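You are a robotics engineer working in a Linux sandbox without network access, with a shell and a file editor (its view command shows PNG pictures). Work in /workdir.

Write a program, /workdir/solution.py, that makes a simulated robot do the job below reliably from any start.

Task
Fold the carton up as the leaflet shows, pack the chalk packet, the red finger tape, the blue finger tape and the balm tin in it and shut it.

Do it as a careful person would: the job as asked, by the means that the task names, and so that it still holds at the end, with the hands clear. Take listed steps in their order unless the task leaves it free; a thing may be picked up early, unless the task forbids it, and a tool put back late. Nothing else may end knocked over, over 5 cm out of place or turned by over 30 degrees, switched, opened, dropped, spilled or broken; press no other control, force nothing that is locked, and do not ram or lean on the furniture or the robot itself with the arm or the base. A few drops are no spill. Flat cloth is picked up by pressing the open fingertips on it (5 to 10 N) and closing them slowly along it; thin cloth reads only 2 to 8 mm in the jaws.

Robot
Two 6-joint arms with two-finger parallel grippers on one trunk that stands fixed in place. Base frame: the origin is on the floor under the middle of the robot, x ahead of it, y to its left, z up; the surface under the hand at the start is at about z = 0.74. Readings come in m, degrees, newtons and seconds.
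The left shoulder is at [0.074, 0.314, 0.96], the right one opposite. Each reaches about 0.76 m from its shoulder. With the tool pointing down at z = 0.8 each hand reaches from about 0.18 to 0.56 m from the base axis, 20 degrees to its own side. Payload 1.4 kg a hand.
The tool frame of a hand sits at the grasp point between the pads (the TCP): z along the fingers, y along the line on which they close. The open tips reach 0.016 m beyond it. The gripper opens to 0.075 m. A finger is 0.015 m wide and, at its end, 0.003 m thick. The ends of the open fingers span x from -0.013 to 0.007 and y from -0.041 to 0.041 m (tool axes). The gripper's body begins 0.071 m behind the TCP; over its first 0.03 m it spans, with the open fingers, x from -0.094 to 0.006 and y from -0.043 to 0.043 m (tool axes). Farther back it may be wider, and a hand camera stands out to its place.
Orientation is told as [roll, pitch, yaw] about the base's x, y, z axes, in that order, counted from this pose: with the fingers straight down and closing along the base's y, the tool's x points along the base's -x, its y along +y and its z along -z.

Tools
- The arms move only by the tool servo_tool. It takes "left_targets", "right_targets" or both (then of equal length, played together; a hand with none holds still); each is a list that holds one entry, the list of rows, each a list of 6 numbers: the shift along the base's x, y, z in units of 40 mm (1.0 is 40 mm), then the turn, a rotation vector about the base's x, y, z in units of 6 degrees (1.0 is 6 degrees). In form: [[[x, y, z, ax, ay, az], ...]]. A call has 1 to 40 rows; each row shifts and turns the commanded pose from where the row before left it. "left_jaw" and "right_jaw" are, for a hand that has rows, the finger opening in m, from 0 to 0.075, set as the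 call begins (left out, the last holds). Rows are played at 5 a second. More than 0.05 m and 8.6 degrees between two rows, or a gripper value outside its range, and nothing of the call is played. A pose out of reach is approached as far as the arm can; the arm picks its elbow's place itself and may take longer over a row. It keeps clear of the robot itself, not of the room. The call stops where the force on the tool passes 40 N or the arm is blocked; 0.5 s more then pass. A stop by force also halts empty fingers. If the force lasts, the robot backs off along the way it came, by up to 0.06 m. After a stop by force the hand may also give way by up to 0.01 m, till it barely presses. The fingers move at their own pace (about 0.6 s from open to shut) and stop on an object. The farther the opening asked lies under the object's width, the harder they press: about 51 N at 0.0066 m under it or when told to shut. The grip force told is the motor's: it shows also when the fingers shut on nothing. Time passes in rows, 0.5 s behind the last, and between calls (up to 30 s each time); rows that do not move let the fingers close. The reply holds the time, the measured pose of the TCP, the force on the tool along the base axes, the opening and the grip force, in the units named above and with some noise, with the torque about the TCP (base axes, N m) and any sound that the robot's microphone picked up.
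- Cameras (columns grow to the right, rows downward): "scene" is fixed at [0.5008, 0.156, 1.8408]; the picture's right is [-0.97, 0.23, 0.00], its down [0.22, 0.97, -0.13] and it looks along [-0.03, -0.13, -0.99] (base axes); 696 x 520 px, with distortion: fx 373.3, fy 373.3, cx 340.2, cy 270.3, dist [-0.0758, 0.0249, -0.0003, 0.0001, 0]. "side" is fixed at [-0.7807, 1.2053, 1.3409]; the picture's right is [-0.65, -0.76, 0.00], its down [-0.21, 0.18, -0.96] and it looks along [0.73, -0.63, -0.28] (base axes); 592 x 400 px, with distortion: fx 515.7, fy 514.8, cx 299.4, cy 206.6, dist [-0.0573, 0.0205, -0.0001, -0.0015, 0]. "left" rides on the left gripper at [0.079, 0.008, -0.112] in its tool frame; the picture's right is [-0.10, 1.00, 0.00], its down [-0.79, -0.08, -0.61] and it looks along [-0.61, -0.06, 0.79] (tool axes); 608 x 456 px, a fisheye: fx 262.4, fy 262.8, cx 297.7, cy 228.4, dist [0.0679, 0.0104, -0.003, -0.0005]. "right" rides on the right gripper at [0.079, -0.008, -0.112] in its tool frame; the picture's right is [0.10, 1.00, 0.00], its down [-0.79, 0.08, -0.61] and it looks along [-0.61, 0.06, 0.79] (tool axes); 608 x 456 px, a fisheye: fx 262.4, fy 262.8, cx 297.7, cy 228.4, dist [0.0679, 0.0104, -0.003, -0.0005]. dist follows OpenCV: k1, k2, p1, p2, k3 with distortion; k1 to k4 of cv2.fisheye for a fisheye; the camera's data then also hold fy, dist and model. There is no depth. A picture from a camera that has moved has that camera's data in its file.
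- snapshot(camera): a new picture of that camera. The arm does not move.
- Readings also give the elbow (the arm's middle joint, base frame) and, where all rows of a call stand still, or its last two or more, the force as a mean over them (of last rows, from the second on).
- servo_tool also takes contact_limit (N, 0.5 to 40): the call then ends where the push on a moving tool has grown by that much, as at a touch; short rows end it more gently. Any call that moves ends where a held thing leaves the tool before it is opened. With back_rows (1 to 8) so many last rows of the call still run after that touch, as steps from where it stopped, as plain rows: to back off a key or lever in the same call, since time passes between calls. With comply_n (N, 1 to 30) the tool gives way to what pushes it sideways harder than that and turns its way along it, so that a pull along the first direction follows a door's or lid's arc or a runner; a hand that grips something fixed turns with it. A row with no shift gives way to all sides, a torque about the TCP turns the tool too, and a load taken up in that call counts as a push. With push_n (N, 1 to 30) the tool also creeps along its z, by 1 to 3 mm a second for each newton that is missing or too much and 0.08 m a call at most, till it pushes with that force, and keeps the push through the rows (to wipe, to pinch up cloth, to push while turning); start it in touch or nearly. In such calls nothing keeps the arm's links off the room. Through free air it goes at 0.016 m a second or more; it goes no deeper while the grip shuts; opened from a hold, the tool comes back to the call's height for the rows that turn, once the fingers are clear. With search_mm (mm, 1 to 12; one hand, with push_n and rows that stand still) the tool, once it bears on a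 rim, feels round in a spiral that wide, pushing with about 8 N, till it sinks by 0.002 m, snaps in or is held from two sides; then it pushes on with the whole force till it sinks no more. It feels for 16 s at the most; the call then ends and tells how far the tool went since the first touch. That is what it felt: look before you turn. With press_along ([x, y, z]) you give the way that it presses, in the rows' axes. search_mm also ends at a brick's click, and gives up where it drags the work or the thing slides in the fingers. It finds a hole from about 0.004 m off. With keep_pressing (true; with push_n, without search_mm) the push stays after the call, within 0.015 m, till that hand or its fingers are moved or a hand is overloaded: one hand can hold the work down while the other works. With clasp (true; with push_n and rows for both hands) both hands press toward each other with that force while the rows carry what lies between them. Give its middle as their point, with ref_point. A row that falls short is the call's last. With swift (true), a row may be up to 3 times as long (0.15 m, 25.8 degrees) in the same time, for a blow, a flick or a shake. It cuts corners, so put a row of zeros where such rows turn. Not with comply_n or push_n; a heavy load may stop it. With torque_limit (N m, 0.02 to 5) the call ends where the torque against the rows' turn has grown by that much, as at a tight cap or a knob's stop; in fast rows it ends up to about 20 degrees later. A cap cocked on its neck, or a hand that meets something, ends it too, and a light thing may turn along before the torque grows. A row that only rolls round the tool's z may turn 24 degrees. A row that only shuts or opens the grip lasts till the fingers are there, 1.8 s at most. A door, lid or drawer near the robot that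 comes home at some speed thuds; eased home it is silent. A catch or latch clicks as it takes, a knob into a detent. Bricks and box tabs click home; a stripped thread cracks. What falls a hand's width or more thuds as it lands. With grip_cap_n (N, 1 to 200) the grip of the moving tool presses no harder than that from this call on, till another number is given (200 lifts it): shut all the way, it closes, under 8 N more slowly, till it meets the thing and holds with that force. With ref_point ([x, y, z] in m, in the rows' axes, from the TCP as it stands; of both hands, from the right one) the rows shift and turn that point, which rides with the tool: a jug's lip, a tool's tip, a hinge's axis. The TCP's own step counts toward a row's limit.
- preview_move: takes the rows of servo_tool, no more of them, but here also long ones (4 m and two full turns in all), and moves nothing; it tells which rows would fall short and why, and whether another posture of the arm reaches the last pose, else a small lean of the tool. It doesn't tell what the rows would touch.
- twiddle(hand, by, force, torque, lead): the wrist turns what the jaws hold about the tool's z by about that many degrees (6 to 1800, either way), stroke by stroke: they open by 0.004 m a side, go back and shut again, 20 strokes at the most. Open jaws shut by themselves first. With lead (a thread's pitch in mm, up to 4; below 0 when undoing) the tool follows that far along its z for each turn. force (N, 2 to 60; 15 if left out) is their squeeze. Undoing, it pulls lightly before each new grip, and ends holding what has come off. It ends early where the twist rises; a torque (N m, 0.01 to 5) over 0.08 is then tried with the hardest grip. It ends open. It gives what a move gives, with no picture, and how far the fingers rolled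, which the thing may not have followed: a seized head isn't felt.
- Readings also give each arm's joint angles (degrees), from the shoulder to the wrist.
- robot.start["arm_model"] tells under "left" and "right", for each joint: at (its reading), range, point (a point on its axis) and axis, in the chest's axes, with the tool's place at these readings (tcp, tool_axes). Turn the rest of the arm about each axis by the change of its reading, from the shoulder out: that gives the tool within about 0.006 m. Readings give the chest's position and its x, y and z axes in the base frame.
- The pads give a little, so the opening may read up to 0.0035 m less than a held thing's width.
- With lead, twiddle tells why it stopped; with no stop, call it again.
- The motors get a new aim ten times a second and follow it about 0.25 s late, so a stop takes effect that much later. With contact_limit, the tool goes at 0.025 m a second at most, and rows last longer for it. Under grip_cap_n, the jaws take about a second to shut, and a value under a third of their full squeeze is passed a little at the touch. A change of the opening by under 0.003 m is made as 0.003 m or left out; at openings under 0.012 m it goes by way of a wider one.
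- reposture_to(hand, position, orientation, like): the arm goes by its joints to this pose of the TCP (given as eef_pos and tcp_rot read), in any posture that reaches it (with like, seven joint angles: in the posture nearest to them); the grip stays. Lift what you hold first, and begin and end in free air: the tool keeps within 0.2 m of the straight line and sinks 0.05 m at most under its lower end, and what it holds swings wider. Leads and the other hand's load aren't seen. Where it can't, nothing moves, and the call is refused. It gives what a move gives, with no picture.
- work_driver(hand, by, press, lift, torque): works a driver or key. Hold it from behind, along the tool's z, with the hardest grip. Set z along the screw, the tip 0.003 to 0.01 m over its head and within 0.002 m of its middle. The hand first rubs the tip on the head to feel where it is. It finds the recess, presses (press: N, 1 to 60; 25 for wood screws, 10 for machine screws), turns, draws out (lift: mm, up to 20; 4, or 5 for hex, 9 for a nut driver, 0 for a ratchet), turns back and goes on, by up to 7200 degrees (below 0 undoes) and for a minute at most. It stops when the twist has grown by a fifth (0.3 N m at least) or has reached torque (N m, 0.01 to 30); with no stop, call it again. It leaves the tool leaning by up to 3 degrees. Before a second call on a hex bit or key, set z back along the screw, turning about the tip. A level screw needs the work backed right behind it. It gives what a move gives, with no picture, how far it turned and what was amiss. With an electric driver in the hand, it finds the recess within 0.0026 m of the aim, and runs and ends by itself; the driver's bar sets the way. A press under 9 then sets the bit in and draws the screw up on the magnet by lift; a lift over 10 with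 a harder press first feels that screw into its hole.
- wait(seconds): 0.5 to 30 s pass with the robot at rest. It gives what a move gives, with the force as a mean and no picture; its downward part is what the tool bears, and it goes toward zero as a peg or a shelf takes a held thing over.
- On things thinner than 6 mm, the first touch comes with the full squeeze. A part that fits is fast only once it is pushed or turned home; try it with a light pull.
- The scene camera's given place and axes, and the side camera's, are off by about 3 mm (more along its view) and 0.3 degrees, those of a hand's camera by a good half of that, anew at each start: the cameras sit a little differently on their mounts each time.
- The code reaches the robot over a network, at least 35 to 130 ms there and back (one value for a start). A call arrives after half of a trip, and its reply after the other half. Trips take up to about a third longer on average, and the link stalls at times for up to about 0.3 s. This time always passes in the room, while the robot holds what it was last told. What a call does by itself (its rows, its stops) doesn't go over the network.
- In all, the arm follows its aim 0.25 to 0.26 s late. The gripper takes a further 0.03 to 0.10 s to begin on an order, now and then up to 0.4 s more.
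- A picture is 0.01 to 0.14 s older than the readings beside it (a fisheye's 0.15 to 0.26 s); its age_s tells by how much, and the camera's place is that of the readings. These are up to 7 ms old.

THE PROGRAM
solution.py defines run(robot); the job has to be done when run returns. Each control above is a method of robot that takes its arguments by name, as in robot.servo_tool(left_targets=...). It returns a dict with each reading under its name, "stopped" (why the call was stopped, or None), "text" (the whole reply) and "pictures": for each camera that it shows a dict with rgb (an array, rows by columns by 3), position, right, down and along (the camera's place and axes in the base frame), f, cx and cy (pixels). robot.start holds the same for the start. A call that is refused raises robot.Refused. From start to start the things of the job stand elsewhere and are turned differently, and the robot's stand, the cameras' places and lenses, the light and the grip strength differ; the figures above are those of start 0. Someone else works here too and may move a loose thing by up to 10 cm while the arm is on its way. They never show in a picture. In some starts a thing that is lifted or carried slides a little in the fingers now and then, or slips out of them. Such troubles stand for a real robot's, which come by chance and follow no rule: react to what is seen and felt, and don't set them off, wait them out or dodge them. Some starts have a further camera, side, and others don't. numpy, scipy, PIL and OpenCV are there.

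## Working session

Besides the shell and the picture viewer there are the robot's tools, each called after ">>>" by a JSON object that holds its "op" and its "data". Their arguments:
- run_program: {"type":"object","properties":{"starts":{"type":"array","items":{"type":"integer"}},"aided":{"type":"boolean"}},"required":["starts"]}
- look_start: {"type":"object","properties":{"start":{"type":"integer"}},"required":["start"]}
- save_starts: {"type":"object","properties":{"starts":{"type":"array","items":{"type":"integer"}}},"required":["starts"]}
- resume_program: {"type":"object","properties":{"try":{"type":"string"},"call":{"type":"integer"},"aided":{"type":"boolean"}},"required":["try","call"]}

Start 0 reads:
time: 0.0
left_eef_pos: [0.2769, 0.5722, 0.9528]
left_tcp_rot: [0.9, -0.2, 0.7]
left_wrist_force: [-0.3, 0.1, 0.5]
left_torque: [0.02, -0.02, -0.01]
left_width: 0.075
left_gripper_force: 0.1
left_joint angles: [-46.1, 22.8, 0.0, 83.3, 73.1, 90.4, -45.4]
left_elbow: [0.1451, 0.3881, 1.203]
right_eef_pos: [0.3212, -0.081, 0.9528]
right_tcp_rot: [0.7, 0.1, 0.6]
right_wrist_force: [-0.8, -0.3, 0.2]
right_torque: [0.01, 0.01, 0.02]
right_width: 0.075
right_gripper_force: 0.1
right_joint angles: [35.4, 22.9, 0.0, 83.2, 73.6, 89.4, 34.8]
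right_elbow: [0.1599, -0.2289, 1.2028]
chest position: [0.0001, 0.0, 0.9601]
chest axes: [[1.0, 0.0, 0.0], [0.0, 1.0, 0.0], [0.0, 0.0, 1.0]]
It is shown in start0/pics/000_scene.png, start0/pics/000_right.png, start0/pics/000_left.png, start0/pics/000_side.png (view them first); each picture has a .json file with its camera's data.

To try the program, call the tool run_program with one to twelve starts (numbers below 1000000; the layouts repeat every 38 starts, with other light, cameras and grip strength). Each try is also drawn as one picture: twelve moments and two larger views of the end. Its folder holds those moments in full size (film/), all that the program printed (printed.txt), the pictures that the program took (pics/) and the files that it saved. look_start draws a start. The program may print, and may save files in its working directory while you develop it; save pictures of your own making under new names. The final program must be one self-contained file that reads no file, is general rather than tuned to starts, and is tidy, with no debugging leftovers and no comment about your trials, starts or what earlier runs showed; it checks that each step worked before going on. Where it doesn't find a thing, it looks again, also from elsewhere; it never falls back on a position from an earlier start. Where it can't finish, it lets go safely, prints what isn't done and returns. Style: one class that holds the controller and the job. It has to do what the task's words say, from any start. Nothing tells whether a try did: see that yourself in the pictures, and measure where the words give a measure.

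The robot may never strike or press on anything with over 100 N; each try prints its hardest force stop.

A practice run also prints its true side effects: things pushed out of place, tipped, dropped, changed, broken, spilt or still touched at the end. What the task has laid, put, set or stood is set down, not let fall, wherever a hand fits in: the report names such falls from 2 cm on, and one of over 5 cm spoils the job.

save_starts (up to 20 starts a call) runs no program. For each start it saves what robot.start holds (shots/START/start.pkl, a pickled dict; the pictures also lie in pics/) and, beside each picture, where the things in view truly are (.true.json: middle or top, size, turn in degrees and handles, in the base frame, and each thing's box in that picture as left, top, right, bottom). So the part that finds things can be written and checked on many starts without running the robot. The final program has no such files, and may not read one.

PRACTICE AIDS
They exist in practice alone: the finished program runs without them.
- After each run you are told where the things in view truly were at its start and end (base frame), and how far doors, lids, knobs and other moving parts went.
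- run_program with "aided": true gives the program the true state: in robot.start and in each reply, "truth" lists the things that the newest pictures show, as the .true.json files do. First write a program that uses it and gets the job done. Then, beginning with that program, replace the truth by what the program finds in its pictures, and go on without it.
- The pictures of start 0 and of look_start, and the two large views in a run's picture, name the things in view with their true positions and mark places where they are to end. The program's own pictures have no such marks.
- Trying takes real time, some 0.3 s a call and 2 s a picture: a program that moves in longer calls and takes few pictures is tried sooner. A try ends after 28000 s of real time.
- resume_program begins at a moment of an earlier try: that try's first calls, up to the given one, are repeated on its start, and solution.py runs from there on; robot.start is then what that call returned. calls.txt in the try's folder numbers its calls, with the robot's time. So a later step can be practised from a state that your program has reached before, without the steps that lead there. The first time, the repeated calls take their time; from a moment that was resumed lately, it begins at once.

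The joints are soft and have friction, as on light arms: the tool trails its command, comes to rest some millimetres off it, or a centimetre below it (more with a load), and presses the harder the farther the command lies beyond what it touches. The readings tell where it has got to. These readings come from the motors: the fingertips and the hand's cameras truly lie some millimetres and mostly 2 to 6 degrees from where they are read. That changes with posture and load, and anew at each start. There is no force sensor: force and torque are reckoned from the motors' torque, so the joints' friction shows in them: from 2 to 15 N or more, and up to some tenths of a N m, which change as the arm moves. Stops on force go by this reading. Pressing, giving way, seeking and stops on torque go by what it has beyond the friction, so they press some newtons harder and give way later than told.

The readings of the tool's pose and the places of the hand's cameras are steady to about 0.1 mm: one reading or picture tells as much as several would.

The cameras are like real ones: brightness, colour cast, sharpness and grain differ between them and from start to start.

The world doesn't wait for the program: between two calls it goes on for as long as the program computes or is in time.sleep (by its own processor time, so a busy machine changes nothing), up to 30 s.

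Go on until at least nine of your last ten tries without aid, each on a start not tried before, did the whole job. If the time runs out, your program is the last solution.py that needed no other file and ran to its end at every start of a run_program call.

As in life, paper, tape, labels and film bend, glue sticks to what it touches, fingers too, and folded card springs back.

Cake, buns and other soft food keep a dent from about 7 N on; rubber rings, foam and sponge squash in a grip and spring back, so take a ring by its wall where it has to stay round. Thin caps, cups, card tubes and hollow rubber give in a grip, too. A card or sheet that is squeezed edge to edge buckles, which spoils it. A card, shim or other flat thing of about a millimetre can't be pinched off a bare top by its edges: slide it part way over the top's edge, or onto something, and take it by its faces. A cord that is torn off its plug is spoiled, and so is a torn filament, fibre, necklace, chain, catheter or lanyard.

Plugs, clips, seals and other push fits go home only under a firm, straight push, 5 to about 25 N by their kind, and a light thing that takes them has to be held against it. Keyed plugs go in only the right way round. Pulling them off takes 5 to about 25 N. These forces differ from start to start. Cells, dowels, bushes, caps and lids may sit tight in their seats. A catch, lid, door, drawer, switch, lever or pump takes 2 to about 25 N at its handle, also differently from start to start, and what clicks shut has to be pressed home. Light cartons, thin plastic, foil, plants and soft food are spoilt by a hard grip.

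```bash
cd /workdir; ls -laR . | head -50; nproc; free -g; python3 -c "import cv2, numpy, scipy; print(cv2.__version__, numpy.__version__, scipy.__version__)"; python3 --version
```

```text
.:
total 16
drwxr-xr-x  4 agent agent 4096 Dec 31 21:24 .
drwxr-xr-x 22 root  root  4096 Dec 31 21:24 ..
drwxr-xr-x  2 agent agent 4096 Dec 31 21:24 pics
drwxr-xr-x  3 agent agent 4096 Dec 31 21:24 start0

./pics:
total 8
drwxr-xr-x 2 agent agent 4096 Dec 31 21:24 .
drwxr-xr-x 4 agent agent 4096 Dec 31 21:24 ..

./start0:
total 12
drwxr-xr-x 3 agent agent 4096 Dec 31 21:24 .
drwxr-xr-x 4 agent agent 4096 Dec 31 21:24 ..
drwxr-xr-x 2 agent agent 4096 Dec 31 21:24 pics

./start0/pics:
total 1660
drwxr-xr-x 2 agent agent   4096 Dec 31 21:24 .
drwxr-xr-x 3 agent agent   4096 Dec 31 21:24 ..
-rw-r--r-- 1 agent agent    273 Jan  1  1970 000_left.json
-rw-r--r-- 1 agent agent 367606 Jan  1  1970 000_left.png
-rw-r--r-- 1 agent agent    273 Jan  1  1970 000_right.json
-rw-r--r-- 1 agent agent 420622 Jan  1  1970 000_right.png
-rw-r--r-- 1 agent agent    275 Jan  1  1970 000_scene.json
-rw-r--r-- 1 agent agent 568311 Jan  1  1970 000_scene.png
-rw-r--r-- 1 agent agent    279 Jan  1  1970 000_side.json
-rw-r--r-- 1 agent agent 313123 Jan  1  1970 000_side.png
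2
               total        used        free      shared  buff/cache   available
Mem:               3           0           3           0           0           3
Swap:              0           0           0
4.12.0 2.3.5 1.16.1
Python 3.13.15
```

View /workdir/start0/pics/000_scene.png

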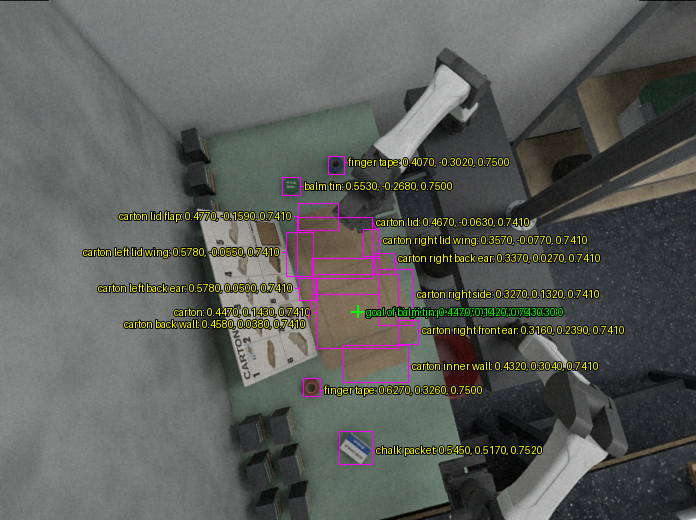

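View /workdir/start0/pics/000_right.png

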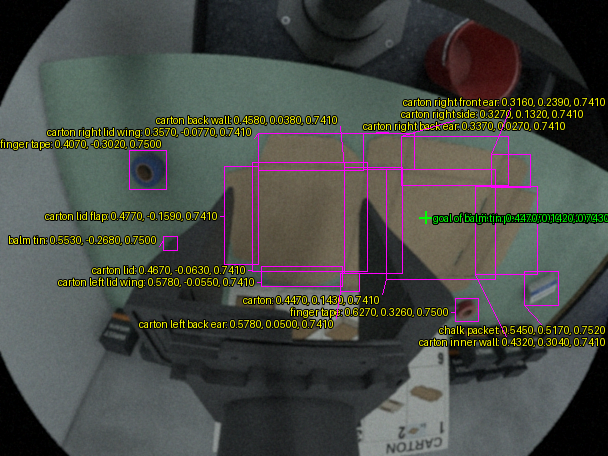

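View /workdir/start0/pics/000_left.png

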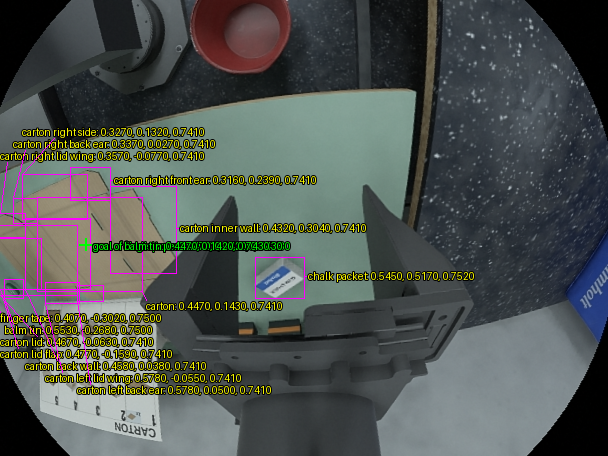

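View /workdir/start0/pics/000_side.png

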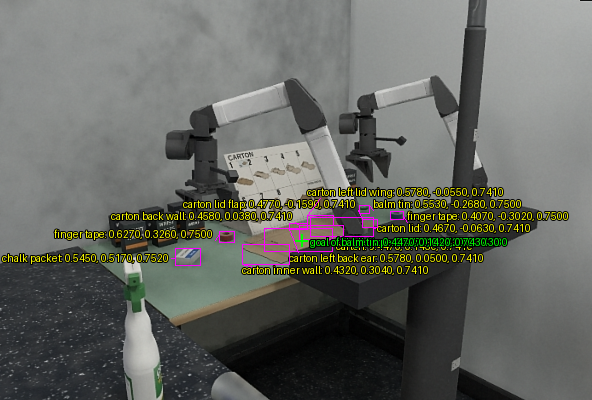

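>>> {"op": "save_starts", "data": {"starts": [0,1,2,3,4,5,6,7,8,9,10,11,12,13,14,15,16,17,18,19]}}

```text
shots/0: start.pkl, pics/000_scene.true.json, pics/000_right.true.json, pics/000_left.true.json, pics/000_side.true.json
shots/1: start.pkl, pics/000_scene.true.json, pics/000_right.true.json, pics/000_left.true.json, pics/000_side.true.json
shots/2: start.pkl, pics/000_scene.true.json, pics/000_right.true.json, pics/000_left.true.json, pics/000_side.true.json
shots/3: start.pkl, pics/000_scene.true.json, pics/000_right.true.json, pics/000_left.true.json, pics/000_side.true.json
shots/4: start.pkl, pics/000_scene.true.json, pics/000_right.true.json, pics/000_left.true.json, pics/000_side.true.json
shots/5: start.pkl, pics/000_scene.true.json, pics/000_right.true.json, pics/000_left.true.json, pics/000_side.true.json
shots/6: start.pkl, pics/000_scene.true.json, pics/000_right.true.json, pics/000_left.true.json, pics/000_side.true.json
shots/7: start.pkl, pics/000_scene.true.json, pics/000_right.true.json, pics/000_left.true.json, pics/000_side.true.json
shots/8: start.pkl, pics/000_scene.true.json, pics/000_right.true.json, pics/000_left.true.json, pics/000_side.true.json
shots/9: start.pkl, pics/000_scene.true.json, pics/000_right.true.json, pics/000_left.true.json, pics/000_side.true.json
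shots/10: start.pkl, pics/000_scene.true.json, pics/000_right.true.json, pics/000_left.true.json, pics/000_side.true.json
shots/11: start.pkl, pics/000_scene.true.json, pics/000_right.true.json, pics/000_left.true.json, pics/000_side.true.json
shots/12: start.pkl, pics/000_scene.true.json, pics/000_right.true.json, pics/000_left.true.json, pics/000_side.true.json
shots/13: start.pkl, pics/000_scene.true.json, pics/000_right.true.json, pics/000_left.true.json, pics/000_side.true.json
shots/14: start.pkl, pics/000_scene.true.json, pics/000_right.true.json, pics/000_left.true.json, pics/000_side.true.json
shots/15: start.pkl, pics/000_scene.true.json, pics/000_right.true.json, pics/000_left.true.json, pics/000_side.true.json
shots/16: start.pkl, pics/000_scene.true.json, pics/000_right.true.json, pics/000_left.true.json, pics/000_side.true.json
shots/17: start.pkl, pics/000_scene.true.json, pics/000_right.true.json, pics/000_left.true.json, pics/000_side.true.json
shots/18: start.pkl, pics/000_scene.true.json, pics/000_right.true.json, pics/000_left.true.json, pics/000_side.true.json
shots/19: start.pkl, pics/000_scene.true.json, pics/000_right.true.json, pics/000_left.true.json, pics/000_side.true.json
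```

```bash
cd /workdir; cat start0/pics/*.json
```

```text
{"position": [0.1967, 0.5774, 1.0651], "right": [0.0853, 0.9962, 0.0142], "down": [0.786, -0.076, 0.6136], "along": [0.6123, -0.0411, -0.7896], "f": 262.4, "cx": 297.7, "cy": 228.4, "fy": 262.8, "dist": [0.0679, 0.0104, -0.003, -0.0005], "model": "fisheye", "age_s": 0.211}{"position": [0.2424, -0.0899, 1.0646], "right": [-0.108, 0.9941, 0.0112], "down": [0.788, 0.0787, 0.6106], "along": [0.6062, 0.0748, -0.7918], "f": 262.4, "cx": 297.7, "cy": 228.4, "fy": 262.8, "dist": [0.0679, 0.0104, -0.003, -0.0005], "model": "fisheye", "age_s": 0.193}{"position": [0.5008, 0.156, 1.8408], "right": [-0.9741, 0.2262, 0.0], "down": [0.2242, 0.9653, -0.1343], "along": [-0.0304, -0.1308, -0.9909], "f": 373.3, "cx": 340.2, "cy": 270.3, "fy": 373.3, "dist": [-0.0758, 0.0249, -0.0003, 0.0001, 0], "model": "radial", "age_s": 0.05}{"position": [-0.7807, 1.2053, 1.3409], "right": [-0.6522, -0.758, 0.0], "down": [-0.2141, 0.1842, -0.9593], "along": [0.7272, -0.6257, -0.2825], "f": 515.7, "cx": 299.4, "cy": 206.6, "fy": 514.8, "dist": [-0.0573, 0.0205, -0.0001, -0.0015, 0], "model": "radial", "age_s": 0.028}
```

>>> {"op": "save_starts", "data": {"starts": [20,21,22,23,24,25,26,27,28,29,30,31,32,33,34,35,36,37]}}

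```text
shots/20: start.pkl, pics/000_scene.true.json, pics/000_right.true.json, pics/000_left.true.json, pics/000_side.true.json
shots/21: start.pkl, pics/000_scene.true.json, pics/000_right.true.json, pics/000_left.true.json, pics/000_side.true.json
shots/22: start.pkl, pics/000_scene.true.json, pics/000_right.true.json, pics/000_left.true.json, pics/000_side.true.json
shots/23: start.pkl, pics/000_scene.true.json, pics/000_right.true.json, pics/000_left.true.json, pics/000_side.true.json
shots/24: start.pkl, pics/000_scene.true.json, pics/000_right.true.json, pics/000_left.true.json, pics/000_side.true.json
shots/25: start.pkl, pics/000_scene.true.json, pics/000_right.true.json, pics/000_left.true.json, pics/000_side.true.json
shots/26: start.pkl, pics/000_scene.true.json, pics/000_right.true.json, pics/000_left.true.json, pics/000_side.true.json
shots/27: start.pkl, pics/000_scene.true.json, pics/000_right.true.json, pics/000_left.true.json, pics/000_side.true.json
shots/28: start.pkl, pics/000_scene.true.json, pics/000_right.true.json, pics/000_left.true.json, pics/000_side.true.json
shots/29: start.pkl, pics/000_scene.true.json, pics/000_right.true.json, pics/000_left.true.json, pics/000_side.true.json
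shots/30: start.pkl, pics/000_scene.true.json, pics/000_right.true.json, pics/000_left.true.json, pics/000_side.true.json
shots/31: start.pkl, pics/000_scene.true.json, pics/000_right.true.json, pics/000_left.true.json, pics/000_side.true.json
shots/32: start.pkl, pics/000_scene.true.json, pics/000_right.true.json, pics/000_left.true.json, pics/000_side.true.json
shots/33: start.pkl, pics/000_scene.true.json, pics/000_right.true.json, pics/000_left.true.json, pics/000_side.true.json
shots/34: start.pkl, pics/000_scene.true.json, pics/000_right.true.json, pics/000_left.true.json, pics/000_side.true.json
shots/35: start.pkl, pics/000_scene.true.json, pics/000_right.true.json, pics/000_left.true.json, pics/000_side.true.json
shots/36: start.pkl, pics/000_scene.true.json, pics/000_right.true.json, pics/000_left.true.json, pics/000_side.true.json
shots/37: start.pkl, pics/000_scene.true.json, pics/000_right.true.json, pics/000_left.true.json, pics/000_side.true.json
```

```bash
cd /workdir; ls -R shots/0; cat shots/0/pics/000_scene.true.json; python3 -c "
import pickle
d=pickle.load(open('shots/0/start.pkl','rb'))
for k,v in d.items():
    if k=='pictures':
        for c,p in v.items(): print(c,{a:(b if a!='rgb' else b.shape) for a,b in p.items()})
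    else: print(k,':',v)
"
```

```text
shots/0:
pics
start.pkl

shots/0/pics:
000_left.json
000_left.png
000_left.true.json
000_right.json
000_right.png
000_right.true.json
000_scene.json
000_scene.png
000_scene.true.json
000_side.json
000_side.png
000_side.true.json
{"time_s": 0.0, "things": [{"name": "carton", "centre": [0.447, 0.143, 0.741], "size": [0.193, 0.163, 0.003], "yaw": -174.0, "tilt": 0, "foot_top_z": [0.74, 0.743], "box": [317, 274, 398, 348]}, {"name": "chalk packet", "centre": [0.545, 0.517, 0.752], "size": [0.075, 0.05, 0.024], "yaw": -51.0, "tilt": 0, "foot_top_z": [0.74, 0.764], "box": [339, 431, 372, 464]}, {"name": "carton inside", "top": [0.447, 0.142, 0.743], "size": [0.166, 0.126], "yaw": -174.0}, {"name": "finger tape", "centre": [0.627, 0.326, 0.75], "size": [0.048, 0.048, 0.02], "yaw": 27.0, "tilt": 0, "foot_top_z": [0.74, 0.76], "box": [303, 378, 320, 396]}, {"name": "finger tape", "centre": [0.407, -0.302, 0.75], "size": [0.048, 0.048, 0.02], "yaw": -177.0, "tilt": 0, "foot_top_z": [0.74, 0.76], "box": [328, 156, 344, 174]}, {"name": "balm tin", "centre": [0.553, -0.268, 0.75], "size": [0.05, 0.05, 0.02], "yaw": -18.0, "tilt": 0, "foot_top_z": [0.74, 0.76], "box": [282, 177, 300, 195]}, {"name": "carton right lid wing", "centre": [0.357, -0.077, 0.741], "handles": [[0.344, -0.089, 0.741]], "moves": "turns", "axis": [-0.1, 1.0, 0.0], "pivot": [0.376, -0.072, 0.741], "now": 0.0, "shut_open": [90.0, 0.0], "box": [363, 229, 379, 256]}, {"name": "carton right back ear", "centre": [0.337, 0.027, 0.741], "handles": [[0.343, 0.006, 0.741]], "moves": "turns", "axis": [-1.0, -0.1, 0.0], "pivot": [0.334, 0.054, 0.741], "now": 0.0, "shut_open": [90.0, 0.0], "box": [374, 253, 394, 274]}, {"name": "carton lid", "centre": [0.467, -0.063, 0.741], "moves": "turns",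 "axis": [-1.0, -0.1, 0.0], "pivot": [0.46, 0.013, 0.741], "now": 0.0, "shut_open": [90.0, 0.0], "box": [297, 217, 372, 278]}, {"name": "carton lid flap", "centre": [0.477, -0.159, 0.741], "handles": [[0.478, -0.172, 0.741]], "moves": "turns", "axis": [-1.0, -0.1, 0.0], "pivot": [0.475, -0.139, 0.741], "now": 0.0, "shut_open": [90.0, 0.0], "box": [298, 203, 338, 230]}, {"name": "carton back wall", "centre": [0.458, 0.038, 0.741], "moves": "turns", "axis": [-1.0, -0.1, 0.0], "pivot": [0.455, 0.062, 0.741], "now": -0.0, "shut_open": [90.0, 0.0], "box": [312, 258, 379, 294]}, {"name": "carton right side", "centre": [0.327, 0.132, 0.741], "moves": "turns", "axis": [-0.1, 1.0, 0.0], "pivot": [0.351, 0.134, 0.741], "now": 0.0, "shut_open": [90.0, 0.0], "box": [379, 269, 413, 325]}, {"name": "carton left lid wing", "centre": [0.578, -0.055, 0.741], "handles": [[0.593, -0.065, 0.741]], "moves": "turns", "axis": [0.1, -1.0, 0.0], "pivot": [0.559, -0.054, 0.741], "now": 0.0, "shut_open": [90.0, 0.0], "box": [286, 232, 313, 276]}, {"name": "carton left back ear", "centre": [0.578, 0.05, 0.741], "handles": [[0.57, 0.028, 0.741]], "moves": "turns", "axis": [-1.0, -0.1, 0.0], "pivot": [0.576, 0.077, 0.741], "now": 0.0, "shut_open": [90.0, 0.0], "box": [299, 278, 316, 300]}, {"name": "carton inner wall", "centre": [0.432, 0.304, 0.741], "handles": [[0.43, 0.32, 0.741]], "moves": "turns", "axis": [1.0, 0.1, 0.0], "pivot": [0.434, 0.28, 0.741], "now": 0.0, "shut_open": [90.0, 0.0], "box": [343, 345, 408, 382]}, {"name": "carton right front ear", "centre": [0.316, 0.239, 0.741], "handles": [[0.319, 0.262, 0.741]], "moves": "turns", "axis": [1.0, 0.1, 0.0], "pivot": [0.319, 0.21, 0.741], "now": -0.0, "shut_open": [90.0, 0.0], "box": [398, 320, 418, 344]}]}stopped : None
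text : time: 0.0
left_eef_pos: [0.2769, 0.5722, 0.9528]
left_tcp_rot: [0.9, -0.2, 0.7]
left_wrist_force: [-0.3, 0.1, 0.5]
left_torque: [0.02, -0.02, -0.01]
left_width: 0.075
left_gripper_force: 0.1
left_joint angles: [-46.1, 22.8, 0.0, 83.3, 73.1, 90.4, -45.4]
left_elbow: [0.1451, 0.3881, 1.203]
right_eef_pos: [0.3212, -0.081, 0.9528]
right_tcp_rot: [0.7, 0.1, 0.6]
right_wrist_force: [-0.8, -0.3, 0.2]
right_torque: [0.01, 0.01, 0.02]
right_width: 0.075
right_gripper_force: 0.1
right_joint angles: [35.4, 22.9, 0.0, 83.2, 73.6, 89.4, 34.8]
right_elbow: [0.1599, -0.2289, 1.2028]
chest position: [0.0001, 0.0, 0.9601]
chest axes: [[1.0, 0.0, 0.0], [0.0, 1.0, 0.0], [0.0, 0.0, 1.0]]
time : 0.0
left_eef_pos : [0.2769, 0.5722, 0.9528]
left_tcp_rot : [0.9, -0.2, 0.7]
left_wrist_force : [-0.3, 0.1, 0.5]
left_torque : [0.02, -0.02, -0.01]
left_width : 0.075
left_gripper_force : 0.1
left_joint angles : [-46.1, 22.8, 0.0, 83.3, 73.1, 90.4, -45.4]
left_elbow : [0.1451, 0.3881, 1.203]
right_eef_pos : [0.3212, -0.081, 0.9528]
right_tcp_rot : [0.7, 0.1, 0.6]
right_wrist_force : [-0.8, -0.3, 0.2]
right_torque : [0.01, 0.01, 0.02]
right_width : 0.075
right_gripper_force : 0.1
right_joint angles : [35.4, 22.9, 0.0, 83.2, 73.6, 89.4, 34.8]
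right_elbow : [0.1599, -0.2289, 1.2028]
chest position : [0.0001, 0.0, 0.9601]
chest axes : [[1.0, 0.0, 0.0], [0.0, 1.0, 0.0], [0.0, 0.0, 1.0]]
scene {'position': array([0.5008, 0.156 , 1.8408]), 'right': array([-0.9741,  0.2262,  0.    ]), 'down': array([ 0.2242,  0.9653, -0.1343]), 'along': array([-0.0304, -0.1308, -0.9909]), 'f': 373.3, 'cx': 340.2, 'cy': 270.3, 'fy': 373.3, 'dist': array([-0.0758,  0.0249, -0.0003,  0.0001,  0.    ]), 'model': 'radial', 'age_s': 0.05, 'rgb': (520, 696, 3)}
right {'position': array([ 0.2424, -0.0899,  1.0646]), 'right': array([-0.108 ,  0.9941,  0.0112]), 'down': array([0.788 , 0.0787, 0.6106]), 'along': array([ 0.6062,  0.0748, -0.7918]), 'f': 262.4, 'cx': 297.7, 'cy': 228.4, 'fy': 262.8, 'dist': array([ 0.0679,  0.0104, -0.003 , -0.0005]), 'model': 'fisheye', 'age_s': 0.193, 'rgb': (456, 608, 3)}
left {'position': array([0.1967, 0.5774, 1.0651]), 'right': array([0.0853, 0.9962, 0.0142]), 'down': array([ 0.786 , -0.076 ,  0.6136]), 'along': array([ 0.6123, -0.0411, -0.7896]), 'f': 262.4, 'cx': 297.7, 'cy': 228.4, 'fy': 262.8, 'dist': array([ 0.0679,  0.0104, -0.003 , -0.0005]), 'model': 'fisheye', 'age_s': 0.211, 'rgb': (456, 608, 3)}
side {'position': array([-0.7807,  1.2053,  1.3409]), 'right': array([-0.6522, -0.758 ,  0.    ]), 'down': array([-0.2141,  0.1842, -0.9593]), 'along': array([ 0.7272, -0.6257, -0.2825]), 'f': 515.7, 'cx': 299.4, 'cy': 206.6, 'fy': 514.8, 'dist': array([-0.0573,  0.0205, -0.0001, -0.0015,  0.    ]), 'model': 'radial', 'age_s': 0.028, 'rgb': (400, 592, 3)}
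arm_model : {'left': {'at': [-46.08, 22.76, 0.0, 83.33, 73.15, 90.44, -45.39], 'range': [[-148.0, 173.0], [-88.0, 118.0], [0.0, 0.0], [2.0, 175.0], [-88.0, 88.0], [2.0, 178.0], [-118.0, 118.0]], 'point': [[0.06, 0.3, -0.0409], [0.0739, 0.3144, 0.0], [0.0739, 0.3144, 0.0], [0.1447, 0.388, 0.2434], [0.3195, 0.5695, 0.2332], [0.3476, 0.5987, 0.1598], [0.3203, 0.5708, 0.1239]], 'axis': [[0.0, 0.0, -1.0], [-0.7204, 0.6936, 0.0], [0.0, 0.0, 0.0], [-0.7204, 0.6936, 0.0], [-0.7204, 0.6936, 0.0], [0.6935, 0.7203, 0.0134], [-0.0037, -0.015, 0.9999]], 'slides': [False, False, False, False, False, False, False], 'tcp': [0.2768, 0.5722, -0.0072], 'tool_axes': [[-0.9999, -0.0122, -0.0039], [-0.0122, 0.9998, 0.015], [0.0037, 0.015, -0.9999]]}, 'right': {'at': [35.42, 22.91, 0.0, 83.17, 73.65, 89.36, 34.8], 'range': [[-148.0, 173.0], [-88.0, 118.0], [0.0, 0.0], [2.0, 175.0], [-88.0, 88.0], [2.0, 178.0], [-118.0, 118.0]], 'point': [[0.06, -0.3, -0.0409], [0.0763, -0.2884, 0.0], [0.0763, -0.2884, 0.0], [0.16, -0.2288, 0.2432], [0.3654, -0.0827, 0.233], [0.3979, -0.0596, 0.1591], [0.3656, -0.0821, 0.1237]], 'axis': [[0.0, 0.0, 1.0], [-0.5796, 0.8149, 0.0], [0.0, 0.0, 0.0], [-0.5796, 0.8149, 0.0], [-0.5796, 0.8149, 0.0], [-0.8149, -0.5796, -0.0047], [-0.0026, 0.0118, -0.9999]], 'slides': [False, False, False, False, False, False, False], 'tcp': [0.3213, -0.0811, -0.0072], 'tool_axes': [[-0.9999, -0.011, 0.0025], [-0.0109, 0.9999, 0.0118], [-0.0026, 0.0118, -0.9999]]}}
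```

```bash
cd /workdir; cat > summ.py <<'E'
import json,glob,pickle,numpy as np
for s in range(38):
    T={}
    for c in ['scene','right','left','side']:
        try: d=json.load(open(f'shots/{s}/pics/000_{c}.true.json'))
        except: continue
        for t in d['things']:
            k=t['name']
            if k=='finger tape': k+=str(t['centre'][:2])
            T[k]=t
    st=pickle.load(open(f'shots/{s}/start.pkl','rb'))
    c=T['carton']
    print(s,c['centre'],c['size'],c['yaw'],T.get('carton inside',{}).get('size'),list(st['pictures']))
    print('    ',[(k[:6],v['centre'],v['size'],v['yaw']) for k,v in T.items() if not k.startswith('carton')])
E
python3 summ.py
```

```text
0 [0.447, 0.143, 0.741] [0.193, 0.163, 0.003] -174.0 [0.166, 0.126] ['scene', 'right', 'left', 'side']
     [('chalk ', [0.545, 0.517, 0.752], [0.075, 0.05, 0.024], -51.0), ('finger', [0.627, 0.326, 0.75], [0.048, 0.048, 0.02], 27.0), ('finger', [0.407, -0.302, 0.75], [0.048, 0.048, 0.02], -177.0), ('balm t', [0.553, -0.268, 0.75], [0.05, 0.05, 0.02], -18.0)]
1 [0.377, 0.118, 0.741] [0.193, 0.163, 0.003] -174.0 [0.166, 0.126] ['scene', 'right', 'left', 'side']
     [('chalk ', [0.356, 0.427, 0.752], [0.075, 0.05, 0.024], 0.0), ('finger', [0.598, 0.365, 0.75], [0.048, 0.048, 0.02], 120.0), ('finger', [0.313, -0.38, 0.75], [0.048, 0.048, 0.02], -115.0), ('balm t', [0.492, -0.286, 0.75], [0.05, 0.05, 0.02], -161.0)]
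2 [0.508, 0.018, 0.741] [0.193, 0.163, 0.003] -179.0 [0.166, 0.126] ['scene', 'right', 'left', 'side']
     [('chalk ', [0.564, 0.353, 0.752], [0.075, 0.05, 0.024], -125.0), ('finger', [0.425, 0.311, 0.75], [0.048, 0.048, 0.02], 126.0), ('finger', [0.577, -0.363, 0.75], [0.048, 0.048, 0.02], -135.0), ('balm t', [0.399, -0.423, 0.75], [0.05, 0.05, 0.02], 108.0)]
3 [0.509, 0.025, 0.741] [0.193, 0.163, 0.003] -169.0 [0.166, 0.126] ['scene', 'right', 'left', 'side']
     [('chalk ', [0.579, 0.352, 0.752], [0.075, 0.05, 0.024], 166.0), ('finger', [0.4, 0.263, 0.75], [0.048, 0.048, 0.02], 5.0), ('finger', [0.611, -0.366, 0.75], [0.048, 0.048, 0.02], 78.0), ('balm t', [0.42, -0.334, 0.75], [0.05, 0.05, 0.02], 133.0)]
4 [0.32, 0.058, 0.741] [0.193, 0.163, 0.003] -21.0 [0.166, 0.126] ['scene', 'right', 'left', 'side']
     [('chalk ', [0.251, 0.404, 0.752], [0.075, 0.05, 0.024], 102.0), ('finger', [0.37, 0.428, 0.75], [0.048, 0.048, 0.02], -145.0), ('finger', [0.35, -0.219, 0.75], [0.048, 0.048, 0.02], 111.0), ('balm t', [0.452, -0.323, 0.75], [0.05, 0.05, 0.02], 29.0)]
5 [0.452, 0.094, 0.741] [0.193, 0.163, 0.003] 153.0 [0.166, 0.126] ['scene', 'right', 'left', 'side']
     [('chalk ', [0.544, 0.345, 0.752], [0.075, 0.05, 0.024], 175.0), ('finger', [0.403, 0.393, 0.75], [0.048, 0.048, 0.02], 125.0), ('finger', [0.755, -0.293, 0.75], [0.048, 0.048, 0.02], -107.0), ('balm t', [0.596, -0.269, 0.75], [0.05, 0.05, 0.02], 83.0)]
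6 [0.353, 0.107, 0.741] [0.193, 0.163, 0.003] 165.0 [0.166, 0.126] ['scene', 'right', 'left', 'side']
     [('chalk ', [0.458, 0.36, 0.752], [0.075, 0.05, 0.024], -96.0), ('finger', [0.467, 0.484, 0.75], [0.048, 0.048, 0.02], 27.0), ('finger', [0.651, -0.213, 0.75], [0.048, 0.048, 0.02], 111.0), ('balm t', [0.461, -0.358, 0.75], [0.05, 0.05, 0.02], 93.0)]
7 [0.445, 0.082, 0.741] [0.193, 0.163, 0.003] 163.0 [0.166, 0.126] ['scene', 'right', 'left', 'side']
     [('chalk ', [0.344, 0.415, 0.752], [0.075, 0.05, 0.024], 106.0), ('finger', [0.575, 0.419, 0.75], [0.048, 0.048, 0.02], 36.0), ('finger', [0.518, -0.375, 0.75], [0.048, 0.048, 0.02], -54.0), ('balm t', [0.405, -0.331, 0.75], [0.05, 0.05, 0.02], 78.0)]
8 [0.515, 0.076, 0.741] [0.193, 0.163, 0.003] -176.0 [0.166, 0.126] ['scene', 'right', 'left', 'side']
     [('chalk ', [0.652, 0.35, 0.752], [0.075, 0.05, 0.024], -10.0), ('finger', [0.522, 0.323, 0.75], [0.048, 0.048, 0.02], 134.0), ('finger', [0.655, -0.326, 0.75], [0.048, 0.048, 0.02], -70.0), ('balm t', [0.456, -0.3, 0.75], [0.05, 0.05, 0.02], -130.0)]
9 [0.292, 0.021, 0.741] [0.193, 0.163, 0.003] 159.0 [0.166, 0.126] ['scene', 'right', 'left', 'side']
     [('chalk ', [0.518, 0.278, 0.752], [0.075, 0.05, 0.024], -20.0), ('finger', [0.468, 0.434, 0.75], [0.048, 0.048, 0.02], -53.0), ('finger', [0.299, -0.354, 0.75], [0.048, 0.048, 0.02], -75.0), ('balm t', [0.603, -0.273, 0.75], [0.05, 0.05, 0.02], -57.0)]
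10 [0.383, 0.034, 0.741] [0.193, 0.163, 0.003] 155.0 [0.166, 0.126] ['scene', 'right', 'left', 'side']
     [('chalk ', [0.304, 0.444, 0.752], [0.075, 0.05, 0.024], -4.0), ('finger', [0.431, 0.382, 0.75], [0.048, 0.048, 0.02], 37.0), ('finger', [0.505, -0.341, 0.75], [0.048, 0.048, 0.02], -109.0), ('balm t', [0.438, -0.436, 0.75], [0.05, 0.05, 0.02], -32.0)]
11 [0.5, -0.014, 0.741] [0.193, 0.163, 0.003] 149.0 [0.166, 0.126] ['scene', 'right', 'left', 'side']
     [('chalk ', [0.646, 0.348, 0.752], [0.075, 0.05, 0.024], -145.0), ('finger', [0.487, 0.309, 0.75], [0.048, 0.048, 0.02], 170.0), ('finger', [0.694, -0.409, 0.75], [0.048, 0.048, 0.02], -179.0), ('balm t', [0.639, -0.333, 0.75], [0.05, 0.05, 0.02], 137.0)]
12 [0.467, -0.074, 0.741] [0.193, 0.163, 0.003] -180.0 [0.166, 0.126] ['scene', 'right', 'left', 'side']
     [('chalk ', [0.639, 0.327, 0.752], [0.075, 0.05, 0.024], 112.0), ('finger', [0.451, 0.277, 0.75], [0.048, 0.048, 0.02], -55.0), ('finger', [0.547, -0.457, 0.75], [0.048, 0.048, 0.02], -54.0), ('balm t', [0.687, -0.338, 0.75], [0.05, 0.05, 0.02], -24.0)]
13 [0.461, 0.008, 0.741] [0.193, 0.163, 0.003] 152.0 [0.166, 0.126] ['scene', 'right', 'left', 'side']
     [('chalk ', [0.629, 0.253, 0.752], [0.075, 0.05, 0.024], -139.0), ('finger', [0.589, 0.423, 0.75], [0.048, 0.048, 0.02], 62.0), ('finger', [0.525, -0.35, 0.75], [0.048, 0.048, 0.02], 165.0), ('balm t', [0.452, -0.462, 0.75], [0.05, 0.05, 0.02], -152.0)]
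14 [0.469, 0.162, 0.741] [0.193, 0.163, 0.003] 162.0 [0.166, 0.126] ['scene', 'right', 'left', 'side']
     [('chalk ', [0.553, 0.444, 0.752], [0.075, 0.05, 0.024], -62.0), ('finger', [0.359, 0.483, 0.75], [0.048, 0.048, 0.02], -14.0), ('finger', [0.448, -0.23, 0.75], [0.048, 0.048, 0.02], 130.0), ('balm t', [0.602, -0.217, 0.75], [0.05, 0.05, 0.02], -119.0)]
15 [0.488, 0.031, 0.741] [0.193, 0.163, 0.003] 152.0 [0.166, 0.126] ['scene', 'right', 'left', 'side']
     [('chalk ', [0.666, 0.238, 0.752], [0.075, 0.05, 0.024], 46.0), ('finger', [0.462, 0.283, 0.75], [0.048, 0.048, 0.02], 14.0), ('finger', [0.633, -0.508, 0.75], [0.048, 0.048, 0.02], -113.0), ('balm t', [0.499, -0.414, 0.75], [0.05, 0.05, 0.02], -107.0)]
16 [0.422, 0.062, 0.741] [0.193, 0.163, 0.003] 158.0 [0.166, 0.126] ['scene', 'right', 'left', 'side']
     [('chalk ', [0.637, 0.392, 0.752], [0.075, 0.05, 0.024], 83.0), ('finger', [0.535, 0.367, 0.75], [0.048, 0.048, 0.02], 129.0), ('finger', [0.649, -0.305, 0.75], [0.048, 0.048, 0.02], -41.0), ('balm t', [0.514, -0.273, 0.75], [0.05, 0.05, 0.02], -25.0)]
17 [0.364, 0.117, 0.741] [0.193, 0.163, 0.003] -166.0 [0.166, 0.126] ['scene', 'right', 'left', 'side']
     [('chalk ', [0.51, 0.485, 0.752], [0.075, 0.05, 0.024], -128.0), ('finger', [0.435, 0.359, 0.75], [0.048, 0.048, 0.02], 13.0), ('finger', [0.651, -0.282, 0.75], [0.048, 0.048, 0.02], -129.0), ('balm t', [0.56, -0.405, 0.75], [0.05, 0.05, 0.02], 82.0)]
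18 [0.411, 0.151, 0.741] [0.193, 0.163, 0.003] -176.0 [0.166, 0.126] ['scene', 'right', 'left', 'side']
     [('chalk ', [0.515, 0.543, 0.752], [0.075, 0.05, 0.024], -8.0), ('finger', [0.373, 0.423, 0.75], [0.048, 0.048, 0.02], -40.0), ('finger', [0.668, -0.253, 0.75], [0.048, 0.048, 0.02], -11.0), ('balm t', [0.565, -0.215, 0.75], [0.05, 0.05, 0.02], -141.0)]
19 [0.522, 0.134, 0.741] [0.193, 0.163, 0.003] 148.0 [0.166, 0.126] ['scene', 'right', 'left', 'side']
     [('chalk ', [0.736, 0.405, 0.752], [0.075, 0.05, 0.024], -78.0), ('finger', [0.445, 0.372, 0.75], [0.048, 0.048, 0.02], -85.0), ('finger', [0.502, -0.229, 0.75], [0.048, 0.048, 0.02], -83.0), ('balm t', [0.742, -0.264, 0.75], [0.05, 0.05, 0.02], 109.0)]
20 [0.471, 0.107, 0.741] [0.193, 0.163, 0.003] -12.0 [0.166, 0.126] ['scene', 'right', 'left', 'side']
     [('chalk ', [0.651, 0.482, 0.752], [0.075, 0.05, 0.024], -173.0), ('finger', [0.517, 0.515, 0.75], [0.048, 0.048, 0.02], 69.0), ('finger', [0.535, -0.327, 0.75], [0.048, 0.048, 0.02], -97.0), ('balm t', [0.503, -0.155, 0.75], [0.05, 0.05, 0.02], 89.0)]
21 [0.351, -0.013, 0.741] [0.193, 0.163, 0.003] 150.0 [0.166, 0.126] ['scene', 'right', 'left', 'side']
     [('chalk ', [0.57, 0.334, 0.752], [0.075, 0.05, 0.024], -167.0), ('finger', [0.414, 0.241, 0.75], [0.048, 0.048, 0.02], 179.0), ('finger', [0.435, -0.447, 0.75], [0.048, 0.048, 0.02], 76.0), ('balm t', [0.489, -0.331, 0.75], [0.05, 0.05, 0.02], -42.0)]
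22 [0.446, -0.018, 0.741] [0.193, 0.163, 0.003] 168.0 [0.166, 0.126] ['scene', 'right', 'left', 'side']
     [('chalk ', [0.375, 0.365, 0.752], [0.075, 0.05, 0.024], 114.0), ('finger', [0.585, 0.295, 0.75], [0.048, 0.048, 0.02], -139.0), ('finger', [0.6, -0.28, 0.75], [0.048, 0.048, 0.02], 64.0), ('balm t', [0.668, -0.381, 0.75], [0.05, 0.05, 0.02], -23.0)]
23 [0.348, 0.058, 0.741] [0.193, 0.163, 0.003] -174.0 [0.166, 0.126] ['scene', 'right', 'left', 'side']
     [('chalk ', [0.317, 0.348, 0.752], [0.075, 0.05, 0.024], -179.0), ('finger', [0.357, 0.425, 0.75], [0.048, 0.048, 0.02], -7.0), ('finger', [0.62, -0.343, 0.75], [0.048, 0.048, 0.02], 4.0), ('balm t', [0.534, -0.228, 0.75], [0.05, 0.05, 0.02], 34.0)]
24 [0.333, 0.1, 0.741] [0.193, 0.163, 0.003] -179.0 [0.166, 0.126] ['scene', 'right', 'left', 'side']
     [('chalk ', [0.382, 0.35, 0.752], [0.075, 0.05, 0.024], -148.0), ('finger', [0.49, 0.451, 0.75], [0.048, 0.048, 0.02], -66.0), ('finger', [0.413, -0.399, 0.75], [0.048, 0.048, 0.02], 1.0), ('balm t', [0.432, -0.286, 0.75], [0.05, 0.05, 0.02], 71.0)]
25 [0.31, 0.086, 0.741] [0.193, 0.163, 0.003] -171.0 [0.166, 0.126] ['scene', 'right', 'left', 'side']
     [('chalk ', [0.311, 0.481, 0.752], [0.075, 0.05, 0.024], 165.0), ('finger', [0.362, 0.327, 0.75], [0.048, 0.048, 0.02], 11.0), ('finger', [0.583, -0.337, 0.75], [0.048, 0.048, 0.02], 72.0), ('balm t', [0.403, -0.349, 0.75], [0.05, 0.05, 0.02], 33.0)]
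26 [0.419, 0.134, 0.741] [0.193, 0.163, 0.003] 143.0 [0.166, 0.126] ['scene', 'right', 'left', 'side']
     [('chalk ', [0.633, 0.394, 0.752], [0.075, 0.05, 0.024], 77.0), ('finger', [0.504, 0.462, 0.75], [0.048, 0.048, 0.02], -114.0), ('finger', [0.564, -0.311, 0.75], [0.048, 0.048, 0.02], -119.0), ('balm t', [0.593, -0.087, 0.75], [0.05, 0.05, 0.02], -99.0)]
27 [0.346, 0.053, 0.741] [0.193, 0.163, 0.003] 156.0 [0.166, 0.126] ['scene', 'right', 'left', 'side']
     [('chalk ', [0.518, 0.311, 0.752], [0.075, 0.05, 0.024], 40.0), ('finger', [0.381, 0.372, 0.75], [0.048, 0.048, 0.02], 81.0), ('finger', [0.633, -0.27, 0.75], [0.048, 0.048, 0.02], -166.0), ('balm t', [0.413, -0.428, 0.75], [0.05, 0.05, 0.02], 42.0)]
28 [0.472, 0.078, 0.741] [0.193, 0.163, 0.003] 162.0 [0.166, 0.126] ['scene', 'right', 'left', 'side']
     [('chalk ', [0.639, 0.378, 0.752], [0.075, 0.05, 0.024], 170.0), ('finger', [0.365, 0.303, 0.75], [0.048, 0.048, 0.02], 66.0), ('finger', [0.55, -0.259, 0.75], [0.048, 0.048, 0.02], 2.0), ('balm t', [0.498, -0.332, 0.75], [0.05, 0.05, 0.02], 17.0)]
29 [0.502, 0.09, 0.741] [0.193, 0.163, 0.003] -175.0 [0.166, 0.126] ['scene', 'right', 'left', 'side']
     [('chalk ', [0.541, 0.473, 0.752], [0.075, 0.05, 0.024], 153.0), ('finger', [0.449, 0.305, 0.75], [0.048, 0.048, 0.02], -61.0), ('finger', [0.464, -0.297, 0.75], [0.048, 0.048, 0.02], -49.0), ('balm t', [0.665, -0.35, 0.75], [0.05, 0.05, 0.02], 146.0)]
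30 [0.432, 0.123, 0.741] [0.193, 0.163, 0.003] -158.0 [0.166, 0.126] ['scene', 'right', 'left', 'side']
     [('chalk ', [0.58, 0.322, 0.752], [0.075, 0.05, 0.024], 98.0), ('finger', [0.336, 0.388, 0.75], [0.048, 0.048, 0.02], 156.0), ('finger', [0.409, -0.254, 0.75], [0.048, 0.048, 0.02], -98.0), ('balm t', [0.469, -0.358, 0.75], [0.05, 0.05, 0.02], -3.0)]
31 [0.459, 0.066, 0.741] [0.193, 0.163, 0.003] 147.0 [0.166, 0.126] ['scene', 'right', 'left', 'side']
     [('chalk ', [0.554, 0.34, 0.752], [0.075, 0.05, 0.024], 89.0), ('finger', [0.389, 0.342, 0.75], [0.048, 0.048, 0.02], -88.0), ('finger', [0.725, -0.406, 0.75], [0.048, 0.048, 0.02], -153.0), ('balm t', [0.482, -0.338, 0.75], [0.05, 0.05, 0.02], -30.0)]
32 [0.441, 0.08, 0.741] [0.193, 0.163, 0.003] -168.0 [0.166, 0.126] ['scene', 'right', 'left', 'side']
     [('chalk ', [0.646, 0.322, 0.752], [0.075, 0.05, 0.024], -85.0), ('finger', [0.436, 0.466, 0.75], [0.048, 0.048, 0.02], 85.0), ('finger', [0.49, -0.347, 0.75], [0.048, 0.048, 0.02], -108.0), ('balm t', [0.713, -0.293, 0.75], [0.05, 0.05, 0.02], 115.0)]
33 [0.498, 0.019, 0.741] [0.193, 0.163, 0.003] 154.0 [0.166, 0.126] ['scene', 'right', 'left', 'side']
     [('chalk ', [0.618, 0.361, 0.752], [0.075, 0.05, 0.024], 96.0), ('finger', [0.451, 0.414, 0.75], [0.048, 0.048, 0.02], -67.0), ('finger', [0.379, -0.396, 0.75], [0.048, 0.048, 0.02], -91.0), ('balm t', [0.56, -0.369, 0.75], [0.05, 0.05, 0.02], -41.0)]
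34 [0.502, 0.021, 0.741] [0.193, 0.163, 0.003] 163.0 [0.166, 0.126] ['scene', 'right', 'left', 'side']
     [('chalk ', [0.565, 0.425, 0.752], [0.075, 0.05, 0.024], -29.0), ('finger', [0.44, 0.276, 0.75], [0.048, 0.048, 0.02], 155.0), ('finger', [0.527, -0.408, 0.75], [0.048, 0.048, 0.02], -83.0), ('balm t', [0.611, -0.361, 0.75], [0.05, 0.05, 0.02], -164.0)]
35 [0.439, 0.134, 0.741] [0.193, 0.163, 0.003] -180.0 [0.166, 0.126] ['scene', 'right', 'left', 'side']
     [('chalk ', [0.459, 0.399, 0.752], [0.075, 0.05, 0.024], 58.0), ('finger', [0.362, 0.501, 0.75], [0.048, 0.048, 0.02], 177.0), ('finger', [0.577, -0.361, 0.75], [0.048, 0.048, 0.02], -14.0), ('balm t', [0.629, -0.209, 0.75], [0.05, 0.05, 0.02], 49.0)]
36 [0.464, 0.007, 0.741] [0.193, 0.163, 0.003] 43.0 [0.166, 0.126] ['scene', 'right', 'left', 'side']
     [('chalk ', [0.576, 0.49, 0.752], [0.075, 0.05, 0.024], 35.0), ('finger', [0.54, 0.32, 0.75], [0.048, 0.048, 0.02], -134.0), ('finger', [0.408, -0.228, 0.75], [0.048, 0.048, 0.02], -29.0), ('balm t', [0.522, -0.442, 0.75], [0.05, 0.05, 0.02], -62.0)]
37 [0.514, 0.051, 0.741] [0.193, 0.163, 0.003] 148.0 [0.166, 0.126] ['scene', 'right', 'left', 'side']
     [('chalk ', [0.718, 0.278, 0.752], [0.075, 0.05, 0.024], -12.0), ('finger', [0.608, 0.305, 0.75], [0.048, 0.048, 0.02], 66.0), ('finger', [0.657, -0.414, 0.75], [0.048, 0.048, 0.02], 23.0), ('balm t', [0.423, -0.341, 0.75], [0.05, 0.05, 0.02], 50.0)]
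```

```bash
cd /workdir; python3 -c "
import cv2,numpy as np
ims=[cv2.imread(f'shots/{s}/pics/000_scene.png') for s in range(12)]
print([i.shape for i in ims])
ims=[cv2.resize(i,(522,390)) for i in ims]
cv2.imwrite('m1.png',np.vstack([np.hstack(ims[i*3:i*3+3]) for i in range(4)]))
"
```

```text
[(520, 696, 3), (520, 696, 3), (520, 696, 3), (520, 696, 3), (520, 696, 3), (520, 696, 3), (520, 696, 3), (520, 696, 3), (520, 696, 3), (520, 696, 3), (520, 696, 3), (520, 696, 3)]
```

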